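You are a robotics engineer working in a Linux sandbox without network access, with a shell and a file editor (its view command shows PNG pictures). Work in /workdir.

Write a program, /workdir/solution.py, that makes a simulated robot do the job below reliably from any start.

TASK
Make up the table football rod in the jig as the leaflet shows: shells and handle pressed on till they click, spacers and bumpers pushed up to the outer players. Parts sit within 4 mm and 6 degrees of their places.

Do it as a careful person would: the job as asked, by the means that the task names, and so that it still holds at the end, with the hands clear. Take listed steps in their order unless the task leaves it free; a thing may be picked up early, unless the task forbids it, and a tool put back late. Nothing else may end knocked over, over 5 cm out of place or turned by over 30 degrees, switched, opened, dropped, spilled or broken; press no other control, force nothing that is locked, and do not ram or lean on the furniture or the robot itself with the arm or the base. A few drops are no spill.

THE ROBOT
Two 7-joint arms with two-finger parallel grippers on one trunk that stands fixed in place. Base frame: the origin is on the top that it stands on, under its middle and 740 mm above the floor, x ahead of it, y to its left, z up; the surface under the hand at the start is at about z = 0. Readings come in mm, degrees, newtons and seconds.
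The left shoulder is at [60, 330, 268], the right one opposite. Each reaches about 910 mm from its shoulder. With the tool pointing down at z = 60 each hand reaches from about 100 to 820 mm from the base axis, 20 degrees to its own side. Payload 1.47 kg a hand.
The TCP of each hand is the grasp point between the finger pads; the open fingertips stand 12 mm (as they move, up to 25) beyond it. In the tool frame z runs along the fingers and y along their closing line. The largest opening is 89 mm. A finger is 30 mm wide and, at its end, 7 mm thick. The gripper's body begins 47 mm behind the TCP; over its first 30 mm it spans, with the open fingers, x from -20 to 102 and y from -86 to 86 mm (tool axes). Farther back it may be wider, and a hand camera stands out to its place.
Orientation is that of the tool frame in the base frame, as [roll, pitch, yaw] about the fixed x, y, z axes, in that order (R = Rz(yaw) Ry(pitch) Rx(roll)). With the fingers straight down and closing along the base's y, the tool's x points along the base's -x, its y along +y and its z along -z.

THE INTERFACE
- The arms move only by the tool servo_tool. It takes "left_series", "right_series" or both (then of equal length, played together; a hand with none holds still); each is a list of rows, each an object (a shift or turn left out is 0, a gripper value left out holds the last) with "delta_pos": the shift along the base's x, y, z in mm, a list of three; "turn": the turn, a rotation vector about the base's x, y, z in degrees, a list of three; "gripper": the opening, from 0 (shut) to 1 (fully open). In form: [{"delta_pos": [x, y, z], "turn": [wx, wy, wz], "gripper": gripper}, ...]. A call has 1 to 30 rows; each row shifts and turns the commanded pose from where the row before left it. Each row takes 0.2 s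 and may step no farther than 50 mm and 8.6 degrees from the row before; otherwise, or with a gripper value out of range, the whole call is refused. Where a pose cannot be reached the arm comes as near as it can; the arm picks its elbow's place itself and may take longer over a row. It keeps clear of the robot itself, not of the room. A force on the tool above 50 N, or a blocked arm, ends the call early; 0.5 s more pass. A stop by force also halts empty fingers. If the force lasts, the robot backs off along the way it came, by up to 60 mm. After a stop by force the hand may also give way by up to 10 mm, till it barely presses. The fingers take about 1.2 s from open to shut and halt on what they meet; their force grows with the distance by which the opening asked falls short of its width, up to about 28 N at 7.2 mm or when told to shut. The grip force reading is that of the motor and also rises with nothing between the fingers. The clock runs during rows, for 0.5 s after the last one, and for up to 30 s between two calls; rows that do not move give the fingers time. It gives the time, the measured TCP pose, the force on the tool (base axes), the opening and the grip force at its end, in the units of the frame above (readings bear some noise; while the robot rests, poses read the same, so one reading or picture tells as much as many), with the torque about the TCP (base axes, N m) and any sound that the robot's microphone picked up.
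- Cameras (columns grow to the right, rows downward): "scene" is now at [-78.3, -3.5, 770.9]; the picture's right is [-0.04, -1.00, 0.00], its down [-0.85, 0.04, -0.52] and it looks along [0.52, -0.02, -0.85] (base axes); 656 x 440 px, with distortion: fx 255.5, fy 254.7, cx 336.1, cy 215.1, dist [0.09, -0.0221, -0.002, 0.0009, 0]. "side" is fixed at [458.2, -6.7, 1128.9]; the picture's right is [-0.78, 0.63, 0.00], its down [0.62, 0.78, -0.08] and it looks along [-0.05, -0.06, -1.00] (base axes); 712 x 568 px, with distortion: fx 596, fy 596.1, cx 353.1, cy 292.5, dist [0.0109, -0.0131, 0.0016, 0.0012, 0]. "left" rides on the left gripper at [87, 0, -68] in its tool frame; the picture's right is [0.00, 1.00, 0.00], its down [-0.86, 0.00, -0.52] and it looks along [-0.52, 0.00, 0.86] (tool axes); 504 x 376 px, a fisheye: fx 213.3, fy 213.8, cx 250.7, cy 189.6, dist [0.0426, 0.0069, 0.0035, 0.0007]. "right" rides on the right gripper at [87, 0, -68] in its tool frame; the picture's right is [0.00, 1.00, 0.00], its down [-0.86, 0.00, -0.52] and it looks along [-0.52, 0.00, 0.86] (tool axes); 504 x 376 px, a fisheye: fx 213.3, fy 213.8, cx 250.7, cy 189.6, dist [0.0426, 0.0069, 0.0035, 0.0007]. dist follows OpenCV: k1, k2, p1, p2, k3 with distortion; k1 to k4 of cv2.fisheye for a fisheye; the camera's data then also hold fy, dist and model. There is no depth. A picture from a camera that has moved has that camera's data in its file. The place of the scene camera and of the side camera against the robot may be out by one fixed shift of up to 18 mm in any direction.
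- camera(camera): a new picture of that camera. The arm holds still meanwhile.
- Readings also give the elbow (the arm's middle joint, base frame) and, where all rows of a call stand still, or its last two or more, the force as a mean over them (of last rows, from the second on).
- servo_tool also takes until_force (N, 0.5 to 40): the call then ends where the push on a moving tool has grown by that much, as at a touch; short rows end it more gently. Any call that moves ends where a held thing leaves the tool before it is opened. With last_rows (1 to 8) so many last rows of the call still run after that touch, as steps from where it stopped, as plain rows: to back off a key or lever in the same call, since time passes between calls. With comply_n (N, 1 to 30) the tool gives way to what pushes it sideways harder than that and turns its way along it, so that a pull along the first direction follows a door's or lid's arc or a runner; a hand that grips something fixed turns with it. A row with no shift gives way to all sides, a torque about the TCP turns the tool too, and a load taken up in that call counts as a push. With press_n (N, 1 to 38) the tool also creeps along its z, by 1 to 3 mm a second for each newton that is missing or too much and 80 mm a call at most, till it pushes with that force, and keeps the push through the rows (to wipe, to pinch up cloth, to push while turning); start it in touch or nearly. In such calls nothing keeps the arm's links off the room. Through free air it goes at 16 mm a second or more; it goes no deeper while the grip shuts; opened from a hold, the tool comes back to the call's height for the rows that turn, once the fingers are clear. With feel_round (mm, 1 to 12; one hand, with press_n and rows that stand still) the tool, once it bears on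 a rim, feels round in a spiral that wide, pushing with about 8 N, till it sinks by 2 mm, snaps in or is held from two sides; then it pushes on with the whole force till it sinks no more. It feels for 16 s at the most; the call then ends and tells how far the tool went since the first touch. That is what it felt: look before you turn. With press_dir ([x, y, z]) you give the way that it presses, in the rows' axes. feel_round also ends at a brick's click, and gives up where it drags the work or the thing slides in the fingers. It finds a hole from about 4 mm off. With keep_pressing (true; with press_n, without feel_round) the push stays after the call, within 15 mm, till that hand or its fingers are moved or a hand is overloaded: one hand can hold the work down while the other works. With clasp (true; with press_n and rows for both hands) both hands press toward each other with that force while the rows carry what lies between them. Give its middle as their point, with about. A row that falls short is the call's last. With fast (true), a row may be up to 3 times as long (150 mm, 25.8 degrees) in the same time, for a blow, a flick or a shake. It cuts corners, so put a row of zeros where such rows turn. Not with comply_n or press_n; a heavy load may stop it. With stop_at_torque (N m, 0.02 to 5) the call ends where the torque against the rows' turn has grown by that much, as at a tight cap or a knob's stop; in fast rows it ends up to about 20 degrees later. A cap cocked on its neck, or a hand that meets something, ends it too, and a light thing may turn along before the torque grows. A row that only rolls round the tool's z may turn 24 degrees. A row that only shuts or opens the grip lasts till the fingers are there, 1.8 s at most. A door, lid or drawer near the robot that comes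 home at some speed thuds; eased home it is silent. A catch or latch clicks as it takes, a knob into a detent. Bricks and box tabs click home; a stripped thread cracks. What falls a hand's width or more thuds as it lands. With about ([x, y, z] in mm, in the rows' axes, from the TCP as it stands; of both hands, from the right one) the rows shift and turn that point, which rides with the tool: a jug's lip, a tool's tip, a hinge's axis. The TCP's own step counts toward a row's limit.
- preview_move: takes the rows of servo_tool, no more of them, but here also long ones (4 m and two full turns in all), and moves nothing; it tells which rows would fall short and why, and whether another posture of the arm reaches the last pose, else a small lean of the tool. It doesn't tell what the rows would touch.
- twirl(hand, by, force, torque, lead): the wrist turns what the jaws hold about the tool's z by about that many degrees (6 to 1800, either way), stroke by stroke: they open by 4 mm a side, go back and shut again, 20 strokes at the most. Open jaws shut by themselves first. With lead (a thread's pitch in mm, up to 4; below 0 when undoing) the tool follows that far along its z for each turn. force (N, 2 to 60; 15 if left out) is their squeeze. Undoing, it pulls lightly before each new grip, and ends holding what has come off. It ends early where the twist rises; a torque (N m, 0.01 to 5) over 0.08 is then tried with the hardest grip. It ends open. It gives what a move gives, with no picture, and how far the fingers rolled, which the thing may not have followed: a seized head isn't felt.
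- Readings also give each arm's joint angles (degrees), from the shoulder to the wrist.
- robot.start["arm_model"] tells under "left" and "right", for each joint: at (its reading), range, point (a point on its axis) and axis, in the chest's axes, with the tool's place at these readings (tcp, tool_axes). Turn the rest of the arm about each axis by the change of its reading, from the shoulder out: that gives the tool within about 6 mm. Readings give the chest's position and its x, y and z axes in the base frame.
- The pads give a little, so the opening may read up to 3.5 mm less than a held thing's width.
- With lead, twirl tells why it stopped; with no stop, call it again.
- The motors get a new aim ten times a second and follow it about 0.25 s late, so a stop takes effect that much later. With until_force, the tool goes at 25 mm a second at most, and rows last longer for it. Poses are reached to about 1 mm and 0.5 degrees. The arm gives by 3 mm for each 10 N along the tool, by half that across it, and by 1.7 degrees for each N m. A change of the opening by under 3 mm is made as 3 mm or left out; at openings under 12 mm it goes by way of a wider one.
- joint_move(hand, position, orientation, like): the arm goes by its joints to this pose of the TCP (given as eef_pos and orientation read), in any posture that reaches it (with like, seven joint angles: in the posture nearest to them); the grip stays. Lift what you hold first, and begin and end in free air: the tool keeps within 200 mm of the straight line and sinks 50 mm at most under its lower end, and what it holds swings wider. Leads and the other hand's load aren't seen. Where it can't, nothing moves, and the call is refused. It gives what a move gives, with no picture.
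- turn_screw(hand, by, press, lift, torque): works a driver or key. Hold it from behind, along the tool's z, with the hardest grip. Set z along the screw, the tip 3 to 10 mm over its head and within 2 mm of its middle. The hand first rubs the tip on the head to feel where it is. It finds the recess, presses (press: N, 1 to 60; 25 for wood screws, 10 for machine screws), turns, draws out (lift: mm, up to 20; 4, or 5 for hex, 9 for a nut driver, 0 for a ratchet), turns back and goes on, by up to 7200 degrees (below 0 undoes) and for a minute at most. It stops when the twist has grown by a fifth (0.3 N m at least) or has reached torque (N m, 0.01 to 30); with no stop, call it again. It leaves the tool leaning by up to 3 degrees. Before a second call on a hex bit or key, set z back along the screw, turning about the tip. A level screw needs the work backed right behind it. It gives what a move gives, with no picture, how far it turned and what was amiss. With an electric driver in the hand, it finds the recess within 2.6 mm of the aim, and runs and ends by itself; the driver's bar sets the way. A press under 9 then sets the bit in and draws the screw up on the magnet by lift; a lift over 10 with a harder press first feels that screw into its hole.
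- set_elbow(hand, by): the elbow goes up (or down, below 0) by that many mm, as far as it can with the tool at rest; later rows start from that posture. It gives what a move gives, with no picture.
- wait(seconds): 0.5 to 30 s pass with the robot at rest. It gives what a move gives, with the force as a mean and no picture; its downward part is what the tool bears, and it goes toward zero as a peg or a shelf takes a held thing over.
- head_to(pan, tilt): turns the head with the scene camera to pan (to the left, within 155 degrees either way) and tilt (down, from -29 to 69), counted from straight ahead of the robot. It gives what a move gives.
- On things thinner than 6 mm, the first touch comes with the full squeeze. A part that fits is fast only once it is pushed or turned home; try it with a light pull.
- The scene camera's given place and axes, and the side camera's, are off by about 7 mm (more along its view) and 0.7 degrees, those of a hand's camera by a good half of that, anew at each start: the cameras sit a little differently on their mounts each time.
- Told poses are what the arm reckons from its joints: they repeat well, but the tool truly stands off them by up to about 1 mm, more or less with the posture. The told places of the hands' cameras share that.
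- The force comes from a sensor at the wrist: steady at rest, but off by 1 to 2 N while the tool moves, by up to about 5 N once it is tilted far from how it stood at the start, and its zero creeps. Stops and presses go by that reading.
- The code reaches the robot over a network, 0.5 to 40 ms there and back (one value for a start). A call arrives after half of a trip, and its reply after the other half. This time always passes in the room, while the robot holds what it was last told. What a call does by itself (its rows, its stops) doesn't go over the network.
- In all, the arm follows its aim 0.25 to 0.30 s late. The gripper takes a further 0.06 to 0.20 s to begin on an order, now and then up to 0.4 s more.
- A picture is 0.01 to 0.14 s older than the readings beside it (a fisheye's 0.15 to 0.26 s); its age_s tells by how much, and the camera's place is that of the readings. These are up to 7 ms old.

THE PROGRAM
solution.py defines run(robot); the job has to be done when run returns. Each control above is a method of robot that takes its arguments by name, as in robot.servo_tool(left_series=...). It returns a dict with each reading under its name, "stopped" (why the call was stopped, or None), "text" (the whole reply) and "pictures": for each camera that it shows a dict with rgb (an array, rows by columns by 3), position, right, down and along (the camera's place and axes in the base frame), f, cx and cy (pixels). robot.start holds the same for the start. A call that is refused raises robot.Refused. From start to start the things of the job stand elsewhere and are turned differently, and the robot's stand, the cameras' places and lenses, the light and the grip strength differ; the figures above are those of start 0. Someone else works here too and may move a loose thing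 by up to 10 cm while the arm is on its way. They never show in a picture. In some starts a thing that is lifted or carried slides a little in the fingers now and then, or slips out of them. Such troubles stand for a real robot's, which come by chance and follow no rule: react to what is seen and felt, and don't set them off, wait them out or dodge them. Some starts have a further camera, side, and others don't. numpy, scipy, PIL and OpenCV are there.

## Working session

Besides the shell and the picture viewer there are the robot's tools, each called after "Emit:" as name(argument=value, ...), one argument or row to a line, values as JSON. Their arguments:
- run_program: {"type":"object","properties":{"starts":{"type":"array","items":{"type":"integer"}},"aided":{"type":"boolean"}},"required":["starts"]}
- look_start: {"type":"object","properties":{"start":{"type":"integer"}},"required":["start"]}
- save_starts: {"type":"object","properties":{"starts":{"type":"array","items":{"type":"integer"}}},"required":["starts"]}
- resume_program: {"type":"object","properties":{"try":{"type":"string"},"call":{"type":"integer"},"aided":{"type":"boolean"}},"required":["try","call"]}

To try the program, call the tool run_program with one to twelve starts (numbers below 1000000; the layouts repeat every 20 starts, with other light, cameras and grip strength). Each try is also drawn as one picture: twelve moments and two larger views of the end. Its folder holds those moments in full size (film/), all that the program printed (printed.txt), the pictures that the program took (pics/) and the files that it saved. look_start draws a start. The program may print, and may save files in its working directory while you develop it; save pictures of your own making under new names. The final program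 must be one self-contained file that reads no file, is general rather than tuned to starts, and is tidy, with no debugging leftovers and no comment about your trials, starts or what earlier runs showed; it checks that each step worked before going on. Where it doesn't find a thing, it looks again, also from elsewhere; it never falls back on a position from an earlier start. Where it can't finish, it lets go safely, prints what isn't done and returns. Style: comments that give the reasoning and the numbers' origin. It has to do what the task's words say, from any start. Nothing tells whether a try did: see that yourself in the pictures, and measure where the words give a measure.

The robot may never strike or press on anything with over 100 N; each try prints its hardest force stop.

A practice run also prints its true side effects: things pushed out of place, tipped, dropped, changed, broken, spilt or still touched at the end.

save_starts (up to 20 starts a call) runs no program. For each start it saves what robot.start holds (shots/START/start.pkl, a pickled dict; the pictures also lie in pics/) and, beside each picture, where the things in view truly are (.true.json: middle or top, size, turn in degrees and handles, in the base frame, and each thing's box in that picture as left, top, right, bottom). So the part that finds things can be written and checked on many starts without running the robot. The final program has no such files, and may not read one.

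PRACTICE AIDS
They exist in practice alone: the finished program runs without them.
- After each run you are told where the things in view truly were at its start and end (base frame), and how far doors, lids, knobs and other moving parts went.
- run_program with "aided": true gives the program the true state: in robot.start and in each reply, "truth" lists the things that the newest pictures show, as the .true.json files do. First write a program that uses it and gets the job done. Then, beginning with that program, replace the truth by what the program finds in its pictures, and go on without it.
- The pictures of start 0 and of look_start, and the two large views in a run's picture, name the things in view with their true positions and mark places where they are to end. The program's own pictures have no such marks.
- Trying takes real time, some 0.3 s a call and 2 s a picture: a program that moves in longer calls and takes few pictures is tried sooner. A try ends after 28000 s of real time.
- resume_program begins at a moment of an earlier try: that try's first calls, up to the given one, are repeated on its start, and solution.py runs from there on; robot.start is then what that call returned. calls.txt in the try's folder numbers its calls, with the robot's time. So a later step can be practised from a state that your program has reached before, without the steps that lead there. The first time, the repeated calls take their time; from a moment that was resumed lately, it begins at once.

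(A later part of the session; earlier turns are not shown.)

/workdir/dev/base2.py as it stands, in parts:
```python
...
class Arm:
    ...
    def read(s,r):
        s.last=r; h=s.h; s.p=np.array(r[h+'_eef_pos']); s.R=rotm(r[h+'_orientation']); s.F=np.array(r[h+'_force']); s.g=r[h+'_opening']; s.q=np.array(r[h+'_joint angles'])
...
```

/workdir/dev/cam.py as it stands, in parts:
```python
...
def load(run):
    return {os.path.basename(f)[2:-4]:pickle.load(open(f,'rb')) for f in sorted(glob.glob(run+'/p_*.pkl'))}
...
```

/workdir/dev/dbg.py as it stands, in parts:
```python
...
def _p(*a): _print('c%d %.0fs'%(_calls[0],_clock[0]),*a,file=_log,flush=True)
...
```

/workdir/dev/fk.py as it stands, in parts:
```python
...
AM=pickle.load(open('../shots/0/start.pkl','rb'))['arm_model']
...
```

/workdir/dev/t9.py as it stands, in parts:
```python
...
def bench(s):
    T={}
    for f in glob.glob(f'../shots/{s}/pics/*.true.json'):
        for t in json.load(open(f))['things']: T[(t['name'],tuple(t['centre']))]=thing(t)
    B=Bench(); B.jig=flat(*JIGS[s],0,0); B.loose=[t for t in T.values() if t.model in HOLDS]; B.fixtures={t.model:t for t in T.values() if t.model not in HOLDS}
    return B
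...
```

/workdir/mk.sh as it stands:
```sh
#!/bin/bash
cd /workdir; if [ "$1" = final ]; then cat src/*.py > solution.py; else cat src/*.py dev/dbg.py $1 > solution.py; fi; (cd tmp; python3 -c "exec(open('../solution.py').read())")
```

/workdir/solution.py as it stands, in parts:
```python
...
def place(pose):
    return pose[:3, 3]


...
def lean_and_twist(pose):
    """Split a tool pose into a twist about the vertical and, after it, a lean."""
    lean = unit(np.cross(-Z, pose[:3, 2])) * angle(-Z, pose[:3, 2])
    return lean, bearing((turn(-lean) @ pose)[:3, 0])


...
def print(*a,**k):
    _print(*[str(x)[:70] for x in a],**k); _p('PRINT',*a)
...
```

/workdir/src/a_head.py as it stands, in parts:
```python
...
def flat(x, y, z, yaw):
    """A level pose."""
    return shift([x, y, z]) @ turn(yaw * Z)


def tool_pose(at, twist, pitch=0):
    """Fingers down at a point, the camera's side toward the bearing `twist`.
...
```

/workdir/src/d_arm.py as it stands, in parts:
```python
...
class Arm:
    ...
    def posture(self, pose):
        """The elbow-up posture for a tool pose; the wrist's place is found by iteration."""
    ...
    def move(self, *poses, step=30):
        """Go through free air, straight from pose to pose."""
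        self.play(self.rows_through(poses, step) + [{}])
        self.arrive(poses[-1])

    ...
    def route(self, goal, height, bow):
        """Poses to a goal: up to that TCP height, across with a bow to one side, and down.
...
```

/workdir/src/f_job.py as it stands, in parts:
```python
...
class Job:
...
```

```bash
cd /workdir && cat src/e_plan.py
```

```text
# --------------------------------------------------------------------------------- planning
# Costs only rank the ways that are possible; one unit is as bad as one degree of the hand's lean.

JAW_ROOM = 14           # the jaws open this much wider than a part
DETOUR = 75             # the cost of putting a shell down to regrip it


class Hold(NamedTuple):
    """A way for the fingers to stand at a part, to grip it or to push it."""

    tool: np.ndarray        # the tool's pose in the part's frame
    width: float            # the jaws' opening
    room: float = JAW_ROOM  # how much wider they come down
    short: float = 0        # how far before its seat a sleeve has to be let go
    cost: float = 0
    final: bool = True      # whether the part can go into its place like this


Plan = namedtuple("Plan", "cost arm part hold source target")


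def hand_at(x, low, opening, lean=0, twist=0):
    """The tool with the middle of its fingertips at x and their lowest corner at height low.

    It leans toward +x; with no twist its camera is on that side and its jaws close along y.
    """
    tip = [x, 0, low + FINGER_HALF * abs(np.sin(np.radians(lean)))]
    return shift(tip) @ turn(lean * Y) @ tool_pose(tip_length(opening) * Z, twist)


# For each section of a shell: how far toward the head the pads may reach, and its width.
SECTIONS = {"torso": (28, 31.6), "shorts": (-6, 25.6), "foot": (-30, 23.2)}
ROD_CLEAR = 8.5         # fingertips this far from the axis of the 14 mm rod pass over it


def shell_holds(final, names=SECTIONS, rolls=(0,), leans=(0, -12, 12, -24, 24, -34, 34)):
    """The pads cover a shell's side from 3 mm up, and stop short of its next wider section.

    They reach deeper on one that lies aslant, where they only meet two of its edges.
    """
    holds, middle = [], shift(SHELL_THICK / 2 * Z)
    for name, roll, lean, twist in product(names, rolls, leans, (0, 180)):
        (edge, width), a = SECTIONS[name], np.radians(lean)
        width = abs(turn(roll * X)[1, 1:3]) @ [width, SHELL_THICK]
        x = edge - FINGER_HALF * np.cos(a) - max(0, (SHELL_THICK - 3) * np.tan(a))
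        hand = hand_at(x, -1 if roll % 90 else 3, width, lean, twist)
        holds.append(Hold(middle @ turn(roll * X) @ inv(middle) @ hand, width, final=name == final,
                          cost=10 * (name == "foot") + 25 * (roll % 90 > 0)))
    return holds


def pinches(x, low, width, lean=0):
    """With the very fingertips: only to fetch a round part that has rolled against something."""
    return [Hold(hand_at(x, low, width, lean, twist), width, 6, cost=70, final=False)
            for twist in (0, 180)]


def ring_holds(model, diameter):
    """By its sides; the same with the fingers' corners, if it stands on end; by its upper rim.

    Only the last fits where the rod's end is next to one of the robot's columns.
    """
    half, low = LENGTH[model] / 2, 4 - diameter / 2
    return [hold for twist in (0, 180) for hold in (
        Hold(hand_at(0, low, diameter, 0, twist), diameter, short=25 - half, cost=twist / 18),
        Hold(hand_at(half - 12, -21, diameter, -45, twist), diameter, short=8),
        Hold(hand_at(0, ROD_CLEAR, 2 * half, 0, twist - 90), 2 * half, short=33 - half, cost=60))
    ] + pinches(0, -4, diameter) + pinches(half - 9, -18, diameter, -60)


def ring_pushes(model):
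    """From behind, with the fingers astride the rod or else shut above it."""
    half = LENGTH[model] / 2
    return [hold for twist in (0, 180) for hold in (
        Hold(hand_at(-half - FINGER_HALF, -7, 18, 0, twist), 18, 0, cost=twist / 18),
        Hold(hand_at(-half - 7, ROD_CLEAR, 0, 0, twist - 90), 0, 0, cost=60))]


# A front shell goes in by its shorts, as the rod is in the fingers' way at the torso. The rod is
# held as near its middle as its collar allows, and less deeply if it lies on the bare top.
HOLDS = {BACK: shell_holds("torso"), FRONT: shell_holds("shorts"),
         ROD: [Hold(hand_at(-46, low, 14, 0, twist), 14, cost=cost)
               for low, cost in ((-13, 0), (-5, 40)) for twist in (0, 180)]
         + pinches(0, -4, 14) + pinches(-85, -4, 14),
         SPACER: ring_holds(SPACER, 25), BUMPER: ring_holds(BUMPER, 30),
         HANDLE: [Hold(hand_at(x, low, 33, 0, twist), 33, short=short, cost=cost + twist / 18 - x)
                  for x, short in ((0, 6), (-42, 22))
                  for low, cost in ((-12, 0), (-7, 30)) for twist in (0, 180)]
         + pinches(0, -3, 33)}
# A shell that lies on its face or edge is passed from one of these holds to one of those. On its
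# pins, a back shell tips by 20 degrees to one side.
OVERTURNED = shell_holds(None, ("torso", "foot"), (180, -160, 160, -90, 90))
UPRIGHT = shell_holds(None, ("torso", "foot"), leans=(0,))

# A front shell is pressed midway between its pins, with the fingertips' lowest edge.
PUSHES = {FRONT: [Hold(flat(16, 0, 0, yaw) @ hand_at(-np.sign(lean) * 14, 14.4, 0, lean), 0, 0)
                  for yaw in range(0, 360, 45) for lean in (0, -12, 12, -24, 24)],
          ROD: HOLDS[ROD], SPACER: ring_pushes(SPACER), BUMPER: ring_pushes(BUMPER),
          HANDLE: [Hold(hand_at(-LENGTH[HANDLE] / 2 - FINGER_HALF, -12, 0, 0, twist), 0, 0)
                   for twist in (0, 180)]}
# The shut fingers with the long edge of one tip on a point: they need the least room like this.
FINGERTIPS = [
    Hold(turn(yaw * Z) @ turn(lean * Y) @ tool_pose([-7, 0, tip_length(0)], twist), 0, 0)
    for yaw, lean, twist in product(range(0, 360, 30), (5, 25, 45), (-90, 90))]


def standing(pose):
    return abs(pose[2, 0]) > 0.5


def overturned(part):
    return part.model in SHELLS and part.pose[2, 2] < 0.7


def crests(part):
    """The points of a part's upper side that lie over the middles of its solids."""
    model, pose = part
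    eyes = {tuple(carry(pose, solid.middle)[:2].round()) + (200,) for solid in model.solids}
    return [eye - cast(model.solids, carry(inv(pose), eye), -pose[2:3, :3])[1] * Z for eye in eyes]


def alike(model, pose, flips=(0,)):
    """The poses of a part that come to the same thing: round parts may be spun about their axis."""
    spins = [0] if model in SHELLS else range(0, 360, 15) if standing(pose) else range(-60, 61, 10)
    return [pose @ turn(flip * Z) @ turn(spin * X) for flip in flips for spin in spins]


def levelled(pose):
    """A round part's pose, spun so that its z is uppermost."""
    return flat(*place(pose), bearing(pose[:3, 0])) @ turn((angle(pose[:3, 0], Z) - 90) * Y)


def upward(tool):
    """The steepest way for the jaws to leave a part: they can only slide along their pads."""
    return unit(Z - tool[2, 1] * tool[:3, 1])


@lru_cache
def hand_skin(opening):
    return np.vstack([skin(fingers(opening), 6), skin(palm(opening) + HAND_FITTINGS, 11)])


def gap(points, things, radius=0):
    """The least distance of balls from things; only counted up to 30 mm."""
    least = 30
    for model, pose in things:
        local = carry(inv(pose), points)
        local = local[(abs(local - model.middle) < model.half + radius + least).all(1)]
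        if len(local):
            least = min(least, distance(model.solids, local).min() - radius)
    return least


def arm_gap(arm, tool, opening, things):
    """How clear the hand is, and the wrist and forearm: a chain of balls of 55 mm radius."""
    p = arm.posture(tool)
    links = np.vstack([carry(tool, [-200 * Z, -260 * Z]), np.linspace(p.wrist, p.elbow, 6)])
    return min(gap(carry(tool, hand_skin(round(opening))), things),
               gap(links, [t for t in things if t.model in (LEAFLET, WALLS)], 55))


def stance_cost(arm, pose, hold, things):
    """How awkward it is to come down to a hold on a part at that pose; inf if it can't be done."""
    tool, opening = pose @ hold.tool, round(hold.width + hold.room)
    lean = angle(tool[:3, 2], -Z)
    strain = max(arm.strain(tool), arm.strain(shift(60 * Z) @ tool)) if lean < 62 else np.inf
    if strain == np.inf:
        return np.inf
    tips = carry(tool, np.vstack([hand_skin(opening), hand_skin(round(hold.width))]))
    if min(tips[:, 2].min(), gap(tips, things)) < 0.5:
        return np.inf
    # What lies under the fingertips may be near, since its height is known; all else may not.
    room = min(arm_gap(arm, shift(up * upward(tool)) @ tool, opening, things) for up in (16, 40))
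    if room < 1.5:
        return np.inf
    failures = sum(near(tool, pose, 20, 10) for pose in arm.shunned)
    return hold.cost + lean + strain + max(0, 12 - room) ** 2 / 2 + 25 * failures


def run_cost(arm, pose, hold, things, first, last):
    """The cost of the worst stance on a straight run between two shifts of a part's pose."""
    stages = np.linspace(first, last, 2 + int(norm(last - first) / 20))
    return max(stance_cost(arm, shift(stage) @ pose, hold, things) for stage in stages)


def way_out(arm, part, hold, things):
    """The level shift that brings a part out from under the rod; None if there is none."""
    body = carry(part.pose, part.model.skin)
    things = [t for t in things if t.model is ROD]
    for length, heading in product(range(0, 200, 20), range(0, 360, 30)):
        way = carry(turn(heading * Z), length * X)
        if min(gap(body + way + up * Z, things) for up in (20, 32)) > 5 and all(
                arm_gap(arm, shift(share * way) @ part.pose @ hold.tool, hold.width, things) > 2
                for share in np.linspace(0, 1, length // 7 + 1)
        ) and arm.strain(shift(way) @ part.pose @ hold.tool) < 60:
            return way
    return None


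# What is searched for: the height of its origin as it is laid out, and the yaws tried.
PARTS = [(BACK, 0, (0, 360, 10)), (ROD, ROD_ON_REST, (30, 151, 2)), (HANDLE, 27, (0, 180, 10)),
         (BUMPER, 25, (0, 180, 15)), (SPACER, 22, (0, 180, 15))]
COUNT = {BACK: 3, FRONT: 3, ROD: 1, HANDLE: 1, BUMPER: 2, SPACER: 2}
LIKE_ENOUGH = 0.68      # about a third of a thing's patches may be hidden, shaded or blurred


class Bench:
    """What stands on the top, and the ways among it."""

    def __init__(self):
        self.jig = None
        self.fixtures = {}      # by model
        self.placed = {}        # by step: the parts that are at their seats, or on the rod
        self.loose = []

    def things(self, but=None):
        """All that a hand has to keep clear of."""
        things = [Thing(STAND, np.eye(4)), *self.fixtures.values(), *self.parts()]
        if self.jig is not None:
            things += [Thing(JIG, self.jig), Thing(WALLS, self.jig)]
        return [thing for thing in things if thing is not but]

    def parts(self):
        return self.loose + list(self.placed.values())

    def missing(self, model):
        return COUNT[model] - sum(part.model is model for part in self.parts())

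    def forget(self, part):
        self.loose = [thing for thing in self.loose if thing is not part]

    def find_fixtures(self, views):
        """Find what is only to be kept clear of. Returns the survey, and where parts may lie."""
        survey, heading = Survey(views), bearing(self.jig[:3, 0])
        top = survey.distance(TOP, self.jig) < -10
        top &= survey.distance(STAND.solids, np.eye(4)) > 0
        taken, yaws = np.zeros_like(top), heading + np.arange(-30, 31, 2)
        for model in (LEAFLET, BATTEN, REST):
            for pose, score in survey.find(model, 0, yaws, 1, top & ~taken):
                if score > LIKE_ENOUGH:
                    self.fixtures[model] = Thing(model, pose)
            if model in self.fixtures:
                taken |= survey.distance(model.solids, self.fixtures[model].pose) < 0
            if model is LEAFLET:
                top &= ~taken
        return survey, top

    def sightings(self, views):
        """Forget loose parts that are gone, and yield what looks like those that are missing.

        Each comes with its likeness; the big ones first, as they hide look-alikes of the small.
        """
        (survey, top), heading = self.find_fixtures(views), bearing(self.jig[:3, 0])
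        for part in self.loose:
            if presence(part, views) < 0.4:
                self.forget(part)
        for model, z, yaws in PARTS:
            wanted = sum(map(self.missing, akin(model)))
            cells = top.copy()
            for other, pose in self.parts() if wanted else []:
                if model.colour[0] in other.colour[~other.absent]:
                    cells &= survey.distance(other.solids, pose) > 8
            for pose, score in survey.find(
                    model, z, heading + np.arange(*yaws), wanted + 2, cells) if wanted else []:
                yield Thing(shell_kind(pose, views) if model in SHELLS else model,
                            self.lying(model, pose) if model in SLEEVES else pose), score

    def in_groove(self, pose):
        if BATTEN not in self.fixtures:
            return False
        across, along, _ = abs(carry(inv(self.fixtures[BATTEN].pose), place(pose)))
        return across < 7 and along < BATTEN.half[1]

    def lying(self, model, pose):
        """A round part lies along the batten's groove if it is in it, else on the top."""
        x, y, yaw, floor = *pose[:2, 3], bearing(pose[:3, 0]), 0
        if self.in_groove(pose):
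            yaw += wrap(2 * (bearing(self.fixtures[BATTEN].pose[:3, 1]) - yaw)) / 2
            floor = GROOVE_FLOOR
        return flat(x, y, floor + HOLDS[model][0].width / 2, yaw)

    def settled(self, part):
        """A part that is seen to lie about flat lies just so: this takes out the views' error."""
        model, pose = part
        if model in SHELLS:
            rest = flat(*pose[:2, 3], 0, bearing(pose[:3, 0]))
        else:
            pose = levelled(pose)
            rest = self.lying(model, pose)
        return Thing(model, rest if near(rest, pose, 3.5, 20 if model in RINGS else 6) else pose)

    def on_jig(self, part):
        return gap(carry(part.pose, part.model.skin) * [1, 1, 0], [Thing(JIG, self.jig)]) < 1

    def viewpoints(self, arms, at, count):
        """The first arm that gets well round a point, and poses that see it from several sides."""
        things = self.things()
        around = [
            tool_pose([*at[:2], TRAVEL_HEIGHT + up], twist) @ shift(-back * X) @ turn(pitch * Y)
            for twist in range(0, 360, 45)
            for back, up, pitch in ((0, 0, 0), (80, 30, 0), (-30, 0, -20), (130, 0, 25))]
        arm, poses = max(((arm, [pose for pose in around if arm.strain(pose) < 8
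                                 and not any(near(pose, bad, 20, 10) for bad in arm.shunned)
                                 and arm_gap(arm, pose, FULLY_OPEN, things) > 20]) for arm in arms),
                         key=lambda choice: min(14, len(choice[1])))
        sights = unit(np.reshape([carry(pose, place(CAMERA)) - at for pose in poses], (-1, 3)))
        costs = np.array([norm(place(pose) - at) + angle(pose[:3, 2], -Z)
                          + norm(turn_between(arm.pose, pose)) / 8 for pose in poses])
        chosen = []         # near and upright ones, but each well apart from those before it
        for _ in range(min(count, len(poses))):
            chosen.append(poses[costs.argmin()])
            costs += 500 * np.maximum(0, 1 - norm(sights - sights[costs.argmin()], axis=1)) ** 2
        first = np.sign(arm.posture(arm.pose).roll)
        return arm, sorted(chosen, key=lambda pose: -first * arm.posture(pose).roll)

    def route(self, arm, goal):
        """The straightest route that keeps the arm and its load 20 mm from everything."""
        things, load, routes = self.things(), arm.load, []
        for bow in (0, -60, 60, -120, -180):
            poses = arm.route(goal, TRAVEL_HEIGHT, bow * X)
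            rooms = [arm_gap(arm, pose, arm.opening, things) for pose in poses[:-1]]
            if load:
                body = carry(load.pose, load.model.skin)
                rooms += [gap(carry(pose, body), things) for pose in poses[:-1]]
            tight = sum(max(0, 20 - room) ** 2 for room in rooms)
            awkward = sum(min(100, arm.strain(pose)) for pose in poses)
            routes.append((10 * tight + awkward + abs(bow), poses))
            if routes[-1][0] < 60:
                break
        return cheapest_first(routes)[0][1]

    def pickups(self, arms, part, holds):
        """All ways to take a part, as plans that have no target yet."""
        things = self.things(but=part)
        flips = (0, 180) if part.model in RINGS else (0,)
        for arm, hold, pose in product(arms, holds, alike(part.model, part.pose, flips)):
            cost = stance_cost(arm, pose, hold, things) + norm(place(pose) - arm.shoulder) / 40
            if cost < np.inf and way_out(arm, Thing(part.model, pose), hold, things) is not None:
                yield Plan(cost, arm, part, hold, pose, None)

    def plans(self, arms, part, targets, run_in, final):
        """All ways to take a part and bring it to one of the targets, the easiest first."""
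        things, ends, plans = self.things(but=part), {}, []
        holds = [hold for hold in HOLDS[part.model] if hold.final or not final]
        for plan in self.pickups(arms, part, holds):
            arm, hold = plan.arm, plan.hold
            if (arm, id(hold)) not in ends:
                ends[arm, id(hold)] = [
                    (run_cost(arm, pose, hold, things, -run_in, -hold.short * unit(run_in)), pose)
                    for target in targets for pose in alike(part.model, target)]
            for cost, target in ends[arm, id(hold)]:
                if cost < np.inf:
                    # Short ways, small turns and a wrist near its middle are preferred.
                    effort = (norm(place(target) - place(plan.source))
                              + norm(turn_between(plan.source, target))
                              + abs(arm.posture(target @ hold.tool).roll)) / 40
                    plans.append(plan._replace(cost=plan.cost + cost + effort, target=target))
        return cheapest_first(plans)

    def pushes(self, arms, part, run_in):
        """All ways to push a placed part, the easiest first. The nearer arm is the stiffer one."""
        things = [thing for thing in self.things(but=part) if thing.model is not ROD]
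        return cheapest_first(
            Plan(run_cost(arm, pose, hold, things, -run_in, 0 * X)
                 + norm(place(pose) - arm.shoulder) / 5
                 + abs(arm.posture(pose @ hold.tool).roll) / 40, arm, part, hold, None, pose)
            for arm, hold, pose in product(arms, PUSHES[part.model], alike(*part)))

    def clearings(self, arms, part):
        """Level shifts that take a part to where it can be picked up; short, roomy ones first."""
        things, body, ways = self.things(), carry(part.pose, part.model.skin), []
        rolls = part.model not in SHELLS and not standing(part.pose)
        for length, heading in product((18, 30, 45, 65, 90, 120, 150),
                                       range(0, 360, 180 if rolls else 30)):
            way = carry(turn((bearing(part.pose[:3, 0]) + heading) * Z), length * X)
            rooms = [gap(body + share * way, things) for share in np.linspace(0, 1, length // 6)]
            if (min(rooms) > min(rooms[0], 2) - 1.5
                    and distance(TOP, carry(inv(self.jig), body + way)).max() < -20):
                ways.append((length - 4 * gap(body + way + 9 * Z, things), way))
        holds, rated = OVERTURNED if overturned(part) else HOLDS[part.model], []
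        for cost, way in cheapest_first(ways)[:20]:
            plans = self.pickups(arms, Thing(part.model, shift(way) @ part.pose), holds)
            rated.append((cost + 2 * min([150] + [plan.cost for plan in plans]), way))
        return [way for _, way in cheapest_first(rated)]

    def drags(self, arms, part):
        """Ways to slide a part that is off the bench's list to a clearing, under a fingertip."""
        if part.model is ROD or (part.model in SLEEVES and self.in_groove(part.pose)):
            return          # these would only be pulled off what holds them
        things = self.things()
        starts = cheapest_first(
            Plan(stance_cost(arm, shift(at), hold, things), arm, part, hold, shift(at), None)
            for arm, hold, at in product(arms, FINGERTIPS, crests(part)))
        for way in self.clearings(arms, part) if starts else []:
            plans = []
            for plan in starts:
                # Drawn along a line that misses its middle, a part swings round and stays behind.
                lever = abs(np.cross(place(plan.source) - place(part.pose), unit(way))[2])
                cost = run_cost(plan.arm, plan.source, plan.hold, things, way / 4, way)
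                plans.append(plan._replace(cost=plan.cost + cost + 2 * lever,
                                           target=shift(way) @ plan.source))
            yield from cheapest_first(plans)[:6]

    def meeting(self, plan, taker):
        """A pose in the air where the other hand can take a shell over, and its hold; or None."""
        ways = []           # midway between the arms, and high enough for level hands
        for x, y, yaw, roll, hold in product(
                (300, 340, 380), (0, -70, 70), (0, 180), range(0, 360, 45), UPRIGHT):
            pose = flat(x, y, 310, yaw) @ turn(roll * X)
            hands = [(plan.arm, pose @ plan.hold.tool), (taker, pose @ hold.tool)]
            # Each hand comes from its own side, not from below, and has its own end of the shell.
            if abs(hold.tool[0, 3] - plan.hold.tool[0, 3]) > 30 and all(
                    arm.side * tool[1, 2] < -0.6 and tool[2, 2] < 0.1 and arm.strain(tool) < 20
                    and arm_gap(arm, tool, 50, self.things()) > 25 for arm, tool in hands):
                effort = sum(40 * arm.strain(tool) + abs(arm.posture(tool).roll)
                             for arm, tool in hands)
                ways.append((x - abs(y) - effort, pose, hold))
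        return best(ways)[1:] if ways else None

    def allot(self, arms, steps):
        """Share like parts out among their seats. Returns for each step its part and the plans."""
        parts = [thing for thing in self.loose if thing.model is steps[0].model]
        table = [
            [self.plans(arms, part, [self.jig @ step.seat], self.jig[:3, :3] @ step.run_in, True)
             for part in parts] for step in steps[:len(parts)]]
        detour = 3 * DETOUR if steps[0].model in SLEEVES else DETOUR
        costs = [[min([detour] + [plan.cost for plan in plans]) for plans in row] for row in table]
        pairs = zip(*linear_sum_assignment(costs)) if parts else []
        return [(steps[i], parts[j], table[i][j]) for i, j in pairs]

    def berths(self, part, seat):
        """Free places for a round part on the rest or the batten, the nearest to its seat first."""
        holder, poses = REST, [flat(0, 30, ROD_ON_REST, 90)]
        if part.model in SLEEVES:
            # Fingers that hold a ring aslant meet the batten first, and let it fall the last bit.
            z = GROOVE_FLOOR + HOLDS[part.model][0].width / 2 + 12 * standing(part.pose)
            holder = BATTEN
            poses = [flat(0, y, z, yaw) for y in range(-140, 141, 20) for yaw in (90, -90)]
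        poses = [self.fixtures[holder].pose @ pose for pose in poses if holder in self.fixtures]
        others = [other for other in self.parts() if other is not part]
        for pose in sorted(poses, key=lambda pose: norm(place(pose) - place(seat))):
            if gap(carry(pose, part.model.skin), others) > (8 if part.model is ROD else 25):
                yield pose

    def spots(self, arms, part, seat):
        """Free places on the top, the nearest first, from which a shell can go to its seat."""
        things = self.things(but=part)
        ends = [(stance_cost(arm, seat, hold, things), arm, hold)
                for arm, hold in product(arms, HOLDS[part.model]) if hold.final]
        ends = [end for end in ends if end[0] < min(cost for cost, _, _ in ends) + 10]
        things.append(Thing(ROD, self.jig @ ROD_SEAT))
        points = lattice([(190, 560), span(620), (0, 0)], 35)       # within easy reach
        points = points[distance(TOP, carry(inv(self.jig), points)) < -100]
        detour = norm(points - place(part.pose), axis=1) + norm(points - place(seat), axis=1) / 2
        for point, yaw in product(points[detour.argsort()], (0, -45, 45, -90, 90)):
            spot = flat(*point, yaw)
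            if gap(carry(spot, part.model.skin), things) > 25 and any(
                    stance_cost(arm, spot, hold, things) < cost + 3 for cost, arm, hold in ends):
                yield spot
```

```bash
cd /workdir && cat dev/dbg.py | head -120; cat runs/034_start97/jm.txt | head -20 | cut -c1-300; ls runs/034_start97/pics | tail -20
```

```text
# ---- practice only: logging
import pickle as _pk, time as _t, sys as _sys
np.set_printoptions(precision=1,suppress=True,linewidth=200)
_n=[0]; _log=open('log.txt','w'); _calls=[0]; _clock=[0]; _truth=[[]]
def _p(*a): _print('c%d %.0fs'%(_calls[0],_clock[0]),*a,file=_log,flush=True)
def _d(a,b):
    r=inv(a)@b; return np.r_[place(r),Rotation.from_matrix(r[:3,:3]).as_rotvec(degrees=True)]
_KEY={BACK:'back',FRONT:'front',ROD:'steel',BATTEN:'batten',REST:'rest',LEAFLET:'leaf',SPACER:'spacer',BUMPER:'bumper',HANDLE:'handle'}
def _e(m,p):
    c=carry(p,{ROD:[-32.5,0,0],LEAFLET:[96.5,0,133],BACK:[0,0,9.5],FRONT:[0,0,7.2],BATTEN:[0,0,6],REST:[0,0,16]}.get(m,[0,0,0]))
    T=[x for x in _truth[0] if _KEY.get(m,'shell') in x['name']]
    if not T: return ''
    x=min(T,key=lambda x:norm(x['centre']-c)); a=wrap(2*(bearing(p[:3,0])-x['yaw']-(0 if m in SLEEVES else 90)))/2
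    return 'err %s %.1f tilt %s'%(c-x['centre'],a,x['tilt'])
def _l(self):
    r=self.call('camera',camera=self.name)
    d=dict(pic=r['pictures'][self.name],pose=self.pose,opening=self.opening,mount=self.mount.copy(),truth=r.get('truth'),hand=self.name,joints=self.joints,clock=self.reply['clock'],jig=self.jig,load=self.load and (self.load.model.name,self.load.pose.copy()),call=_calls[0])
    _pk.dump(d,open('v_%03d.pkl'%_n[0],'wb')); _n[0]+=1
    v=View(d['pic'],self.pose,self.opening,self.mount); v.n=_n[0]-1
    return v
Arm.look=_l
_fit=fit; _fits=[]
def fit(model,pose,views,doubt,*a,**k):
    r=_fit(model,pose,views,doubt,*a,**k); who=_sys._getframe(1).f_code.co_name.replace('<genexpr>','locate')
    if who=='reading': return r
    _p('   fit',who,model.name,[v.n for v in views],_d(pose,r[0]),'share %.2f pres %.2f'%(r[1],presence(Thing(model,r[0]),views)),_e(model,r[0]))
    _fits.append((who,model.name,pose,[v.n for v in views],r[0],r[1])); _pk.dump(_fits,open('fits.pkl','wb'))
    return r
_mo=make_out; _mos=[]
def make_out(model,guess,views,known):
    _mos.append((model.name,guess,[v.n for v in views],[(m.name,p) for m,p in known])); _pk.dump(_mos,open('studies.pkl','wb'))
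    r=_mo(model,guess,views,known)
    _p('  STUDY',model.name,[v.n for v in views],place(guess),'->',*(['None',_e(model,guess)] if r is None else [r.model.name[:2],place(r.pose),'up',r.pose[2,:3].round(2),_e(*r)]))
    return r
_feel=Arm.feel
def _f(self,way,force,*a,**k):
    p=place(self.aim).copy(); r=_feel(self,way,force,*a,**k); who=_sys._getframe(1).f_code.co_name.replace('<genexpr>','thread')
    if r or who!='descend': _p('   feel',who,self.name[0],np.array(way),'->',r,'went',place(self.pose)-p,'at',place(self.pose),'F',self.force,'g',self.opening)
    return r
Arm.feel=_f
_note=Arm.note; _jm=open('jm.txt','w')
def _no(self,reply):
    q=getattr(self,'joints',None); _note(self,reply)
    if _sys._getframe(1).f_code.co_name=='swing': _print(_calls[0],self.name,*q,*self.joints,round(norm(reply[self.name+'_elbow']-self.posture(self.pose).elbow)),file=_jm,flush=True)
Arm.note=_no
_sg=Bench.sightings
def _s(self,views):
    o=[]
    for t,s in _sg(self,views):
        o.append('%s%s/%.0f:%.2f'%(t.model.name[:2],place(t.pose)[:2].round(),bearing(t.pose[:3,0]),s)); yield t,s
    _p('  seen',*[m.name[:3] for m in self.fixtures],*o)
Bench.sightings=_s
_take=Job.take
def _tw(A): return 'tw %.0f/%.0f'%(lean_and_twist(A)[1],angle(A[:3,2],-Z))
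def _tk(self,p,*a,**k):
    _p(' TAKE',p.arm.name,p.part.model.name,'cost %.0f'%p.cost,'w',p.hold.width,place(p.source),_tw(p.source@p.hold.tool),*([] if p.target is None else ['->',place(p.target),_tw(p.target@p.hold.tool)]))
    return _take(self,p,*a,**k)
Job.take=_tk
_push=Job.push
def _pu(self,step):
    try: _push(self,step)
    finally: _p(' PUSH',step.name,'short %.1f'%self.short[step],'snapped',step in self.snapped,_tw(self.lower_first()[0].pose),'seat-truth',_e(step.model,self.bench.jig@step.seat))
Job.push=_pu
class _R:
    def __init__(s,r): s._r=r
    def __getattr__(s,n):
        f=getattr(s._r,n)
        if n in('start','Refused'): return f
        def g(**k):
            r=f(**k); _calls[0]+=1; _clock[0]=r.get('clock',_clock[0]); _truth[0]=r.get('truth') or _truth[0]
            x=[l[:230] for l in r['text'].split('\n') if not l.startswith(('clock','left_','right_','chest','head ','left joints','right joints','every row','stops so far')) and 'as was asked' not in l]
            if x and n not in('camera','set_elbow'): _p('      !',n,*x,*([k['press_n']] if 'press_n' in k else []))
            if r.get('stopped') and 'left the tool' in r['stopped']: _p('      openings',r['left_opening'],r['right_opening'])
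            return r
        return g
_run=run; _print=print
def print(*a,**k):
    _print(*[str(x)[:70] for x in a],**k); _p('PRINT',*a)
def run(robot):
    t=_t.time()
    try: _run(_R(robot))
    except Exception as e:
        import traceback; _p(traceback.format_exc()); print('CRASH',e)
    _p('END real %.0f cpu %.0f'%(_t.time()-t,_t.process_time()))
_dr=Bench.drags
def _drags(self,arms,part):
    for p in _dr(self,arms,part):
        _p(' DRAG?',p.arm.name,part.model.name,place(part.pose),'cost %.0f'%p.cost,'at',place(p.source),'way',place(p.target)-place(p.source),_tw(p.source@p.hold.tool)); yield p
Bench.drags=_drags
8 left -29.6 -31.5 29.8 129.8 15.4 78.6 173.3 -25.7 -30.5 26.9 130.0 13.6 78.0 175.1 81
108_left.json
108_left.png
110_left.json
110_left.png
132_left.json
132_left.png
136_left.json
136_left.png
174_right.json
174_right.png
176_right.json
176_right.png
192_left.json
192_left.png
194_left.json
194_left.png
212_left.json
212_left.png
214_left.json
214_left.png
```

View /workdir/runs/034_start97/film/05_98s.png

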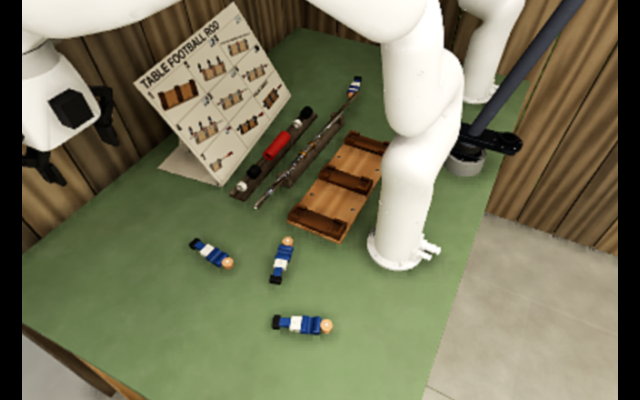

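```bash
cd /workdir/dev && cat fk.py && cat > k9.py <<'EOF'
import pickle,glob,sys
exec(open('../solution.py').read().split('# ---- practice only')[0])
np.set_printoptions(precision=0,suppress=True,linewidth=200)
for f in sorted(glob.glob('../runs/%s/v_*.pkl'%sys.argv[1]))[:int(sys.argv[2]) if len(sys.argv)>2 else 30]:
    d=pickle.load(open(f,'rb'))
    print(f[-7:-4],'c',d['call'],d['hand'],place(d['pose']),'tw %.0f'%lean_and_twist(d['pose'])[1],np.array(d['joints']))
EOF
python3 k9.py 034_start97; grep -n "WALLS\|^TOP" ../src/b_shapes.py
```

```text
from lib import *
AM=pickle.load(open('../shots/0/start.pkl','rb'))['arm_model']
def fk(hand,q,elbow=False):
    m=AM[hand]; T=np.eye(4)
    for i,(a,p,ax,v) in enumerate(zip(m['at'],m['point'],m['axis'],q)):
        if elbow and i==3: return carry(shift(268*Z)@T,p)
        T=T@shift(p)@turn(np.array(ax)*(v-a))@shift(-np.array(p))
    E=shift(m['tcp']); E[:3,:3]=np.array(m['tool_axes']).T
    return shift(268*Z)@T@E
000 c 14 right [ 400. -251.  280.] tw 90 [ -8. -27.  10. 135.  20.  72. -95.]
001 c 16 right [400. -31. 280.] tw 90 [  1. -14.  32. 123.  23.  62. -67.]
002 c 21 left [399. 249. 280.] tw -90 [ 13. -27.  -8. 136.  12.  70. -88.]
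003 c 23 left [400.  29. 280.] tw -90 [ 24. -12.  11. 123.  17.  60. -62.]
004 c 26 left [400. 174. 281.] tw -90 [ 16. -24.   1. 134.  16.  67. -79.]
005 c 29 left [400. 424. 280.] tw -90 [   4.  -22.  -24.  128.    5.   77. -109.]
006 c 31 left [400. 674. 280.] tw -90 [  -6.    6.  -43.  103.    7.   77. -141.]
007 c 34 right [399. 174. 280.] tw 90 [ 23.  19.  36.  91.  -3.  60. -33.]
008 c 36 right [400. -77. 281.] tw 90 [  6. -18.  21. 127.  22.  64. -72.]
009 c 38 right [ 399. -326.  281.] tw 90 [ -6. -27.   2. 134.   6.  74. -95.]
010 c 42 right [257. 213. 150.] tw -39 [-88. -27. 154.  97.  13.  59. 100.]
011 c 46 right [256. 173.  80.] tw -39 [-95. -25. 163. 111.  11.  46. 101.]
012 c 48 right [256. 213. 190.] tw 36 [-94. -38. 151.  73.  24.  88.  20.]
013 c 52 right [257. 213. 100.] tw 36 [-90. -31. 156. 100.  15.  52.  24.]
014 c 56 right [258. 253.  80.] tw 111 [-89. -40. 154.  89.  20.  56. -52.]
015 c 59 right [257. 213. 150.] tw 111 [-93. -26. 160.  97.  10.  59. -48.]
016 c 88 left [451. 250. 280.] tw -90 [ 16. -17. -11. 127.  12.  68. -89.]
017 c 90 left [449.  30. 280.] tw -90 [ 27.  -4.   5. 115.  15.  61. -64.]
018 c 109 left [450. 249. 279.] tw -90 [ 21. -18. -16. 128.  11.  68. -88.]
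019 c 112 left [450.  31. 280.] tw -90 [ 32.  -4.   0. 115.  15.  61. -65.]
020 c 146 right [ 450. -250.  280.] tw 90 [-153.   18.  159.  127.    9.   68.  -86.]
021 c 148 right [450. -30. 280.] tw 90 [-118.    4.  151.  116.   12.   60.  -62.]
022 c 162 left [425. 250. 279.] tw -90 [ 26. -23. -19. 132.   8.  68. -85.]
023 c 164 left [425.  30. 279.] tw -90 [ 37.  -8.  -2. 120.  14.  60. -62.]
024 c 180 left [400. 250. 280.] tw -90 [ 19. -28. -13. 136.  10.  70. -86.]
025 c 182 left [399.  30. 280.] tw -90 [ 30. -12.   6. 124.  16.  60. -62.]
243:TOP = [box(None, (-325, 522), (-672, 595), 1000)]
244:WALLS = Model("walls", [box(None, (522, 700), 850, (0, 900)),
```

```bash
cd /workdir/dev; cat > k10.py <<'EOF'
from fk import *
import glob,os
np.set_printoptions(precision=0,suppress=True,linewidth=200)
print(AM['right']['range']); print(AM['left']['range'])
print(np.array(AM['right']['point'])); print(np.array(AM['right']['axis']).round(2).tolist(), AM['right']['at'])
rows=[]
for r in sorted(glob.glob('../runs/0[23]*')):
    if int(os.path.basename(r)[:3])<27: continue
    for f in sorted(glob.glob(r+'/v_*.pkl')):
        d=pickle.load(open(f,'rb'))
        rows.append((os.path.basename(r),d['call'],d['hand'],d['pose'],np.array(d['joints'])))
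pickle.dump(rows,open('../tmp/joints.pkl','wb'))
print(len(rows))
import collections
c=collections.defaultdict(list)
for r,call,h,p,q in rows:
    if abs(q[2])>90: c[r,h].append((call,int(q[2])))
for k,v in c.items(): print(k,len(v),v[:4],v[-1])
print(len({r[0] for r in rows}))
EOF
time python3 k10.py
```

```text
[[-175.0, 175.0], [-116.0, 118.0], [-175.0, 175.0], [-3.0, 181.0], [-175.0, 175.0], [-95.0, 178.0], [-175.0, 175.0]]
[[-175.0, 175.0], [-116.0, 118.0], [-175.0, 175.0], [-3.0, 181.0], [-175.0, 175.0], [-95.0, 178.0], [-175.0, 175.0]]
[[  60. -330.    0.]
 [  60. -330.    0.]
 [  -1. -526.  209.]
 [  41. -510.  236.]
 [ 324. -311.  295.]
 [ 324. -311.  295.]
 [ 382. -261.  198.]]
[[0.0, 0.0, 1.0], [-0.96, 0.29, 0.0], [-0.21, -0.67, 0.71], [-0.57, 0.67, 0.47], [0.75, 0.66, -0.03], [-0.66, 0.75, -0.0], [0.0, -0.0, -1.0]] [72.87, -44.58, -41.87, 128.08, -28.04, 88.31, -138.87]
6897
('027_start44', 'left') 2 [(42, 125), (52, 113)] (52, 113)
('027_start75', 'left') 3 [(113, 170), (128, 109), (139, 112)] (139, 112)
('027_start75', 'right') 1 [(230, -106)] (230, -106)
('027_start76', 'left') 3 [(158, 127), (173, 109), (184, 112)] (184, 112)
('027_start77', 'right') 6 [(51, 103), (62, 106), (72, 95), (76, 170)] (97, 110)
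('028_start56', 'right') 9 [(1848, -102), (1863, -170), (1866, -153), (1869, -160)] (1897, -161)
('031_start104', 'right') 1 [(183, -131)] (183, -131)
('031_start108', 'right') 1 [(180, -125)] (180, -125)
('032_start60', 'right') 1 [(292, -136)] (292, -136)
('034_start81', 'right') 2 [(531, -147), (541, -128)] (541, -128)
('034_start82', 'right') 4 [(946, -109), (958, -146), (961, -159), (963, -152)] (963, -152)
('034_start82', 'left') 4 [(1034, 162), (1042, 152), (1050, 149), (1055, 147)] (1055, 147)
('034_start97', 'right') 8 [(42, 154), (46, 162), (48, 150), (52, 156)] (148, 151)
('034_start98', 'right') 3 [(235, -107), (238, -108), (306, -139)] (306, -139)
70
real	0m9.101s
user	0m0.954s
sys	0m1.884s
```

```bash
cd /workdir && grep -n "JIGS" -A3 dev/t9.py | head -8; cat runs/03[124]*/jm.txt | awk '{print $NF}' | sort -n | awk '{a[NR]=$1} END{print NR, a[1], a[int(NR*.25)], a[int(NR*.5)], a[int(NR*.75)], a[int(NR*.9)], a[NR]}'; cat dev/dragx.py | head -30
cat > dev/wallx.py <<'EOF'

def _run(robot):
    job=Job(robot); job.bench.jig=flat(190,210,0,0); l,r=job.arms
    def say(t): _p(t,place(r.pose),'elbow',np.array(r.reply['right_elbow']),'model',r.posture(r.pose).elbow,'q',np.array(r.joints))
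    say('start')
    goal=tool_pose([440,-330,330],0)
    for pose in job.bench.route(r,goal)[:-1]:
        try: r.move(pose)
        except Trouble as t: say('STOP'); break
        say('')
EOF
./mk.sh dev/wallx.py
```

```text
3:JIGS={0:(240,-90),1:(190,-90),2:(190,-40),3:(240,10),4:(240,-90),5:(190,-90),6:(240,10),7:(240,-90),8:(190,-90),9:(240,-140),10:(190,-90),11:(240,-90),12:(240,10),13:(240,10),14:(240,10),15:(140,-40),16:(140,-40),17:(240,210),18:(240,-140),19:(240,10)}
4-def thing(t):
5-    n=t['name']; x,y,z=t['centre']; a=t['yaw']
6-    if 'back' in n: return Thing(BACK,flat(x,y,0,a+90))
--
21:    B=Bench(); B.jig=flat(*JIGS[s],0,0); B.loose=[t for t in T.values() if t.model in HOLDS]; B.fixtures={t.model:t for t in T.values() if t.model not in HOLDS}
22-    return B
23-arms=[mk('left'),mk('right')]
45 1 23 80 81 82 414

def _work(self):
    self.let_go(); self.set_up(400); self.hints.clear(); COUNT[HANDLE]=0
    self.find_missing()
    parts=sorted([t for t in self.bench.loose if t.model is BACK],key=lambda t:t.pose[0,3])[:2]+sorted([t for t in self.bench.loose if t.model is FRONT],key=lambda t:-t.pose[1,3])[:2]
    ALL=list(FINGERTIPS)
    for part,lean in zip(parts,(None,45,5,25)):
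        FINGERTIPS[:]=[h for h in ALL if lean is None or abs(angle(h.tool[:3,2],-Z)-lean)<1]
        try: self.draw_out(part)
        except Trouble as t: print(t); self.let_go()
Job.work=_work
```

Emit:
resume_program(
  try="034_start97",
  call=59,
  aided=true,
)

```text
start 97: the program ran to its end; ended at 105 s after 15 calls; force stops 0; side effects: none; picture: runs/035_start97/film.png
truly, at the start (base frame, mm): player back shell middle [152.0, 583.0, 10.0], turned 112.0 degrees; player back shell middle [263.0, 477.0, 10.0], turned -164.0 degrees; player back shell middle [407.0, 533.0, 10.0], turned 84.0 degrees; steel rod middle [374.0, 133.0, 30.0], turned -2.0 degrees; nylon spacer middle [457.0, 349.0, 22.0], turned 90.0 degrees; rubber bumper middle [457.0, 294.0, 25.0], turned 90.0 degrees; nylon spacer middle [458.0, 74.0, 22.0], turned 90.0 degrees; rubber bumper middle [458.0, 19.0, 25.0], turned 90.0 degrees; player front shell middle [344.0, -393.0, 7.0], turned 65.0 degrees; player front shell middle [397.0, -185.0, 7.0], turned 12.0 degrees; player front shell middle [224.0, -236.0, 7.0], turned -140.0 degrees; rod handle middle [457.0, 182.0, 27.0], turned -90.0 degrees; leaflet middle [630.0, 161.0, 133.0], turned -84.0 degrees; grooved batten middle [457.0, 184.0, 6.0], turned -90.0 degrees; rod rest middle [374.0, 135.0, 16.0], turned -92.0 degrees
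truly, at the end (base frame, mm): player back shell middle [152.0, 583.0, 10.0], turned 112.0 degrees; player back shell middle [263.0, 477.0, 10.0], turned -164.0 degrees; player back shell middle [407.0, 533.0, 10.0], turned 84.0 degrees; steel rod middle [374.0, 133.0, 30.0], turned -2.0 degrees; nylon spacer middle [457.0, 349.0, 22.0], turned 90.0 degrees; rubber bumper middle [457.0, 294.0, 25.0], turned 90.0 degrees; nylon spacer middle [458.0, 74.0, 22.0], turned 90.0 degrees; rubber bumper middle [458.0, 19.0, 25.0], turned 90.0 degrees; player front shell middle [344.0, -393.0, 7.0], turned 65.0 degrees; player front shell middle [397.0, -185.0, 7.0], turned 12.0 degrees; player front shell middle [224.0, -236.0, 7.0], turned -140.0 degrees; rod handle middle [457.0, 182.0, 27.0], turned -90.0 degrees; rod rest middle [374.0, 135.0, 16.0], turned -92.0 degrees; grooved batten middle [457.0, 184.0, 6.0], turned -90.0 degrees; leaflet middle [630.0, 161.0, 133.0], turned -84.0 degrees
```

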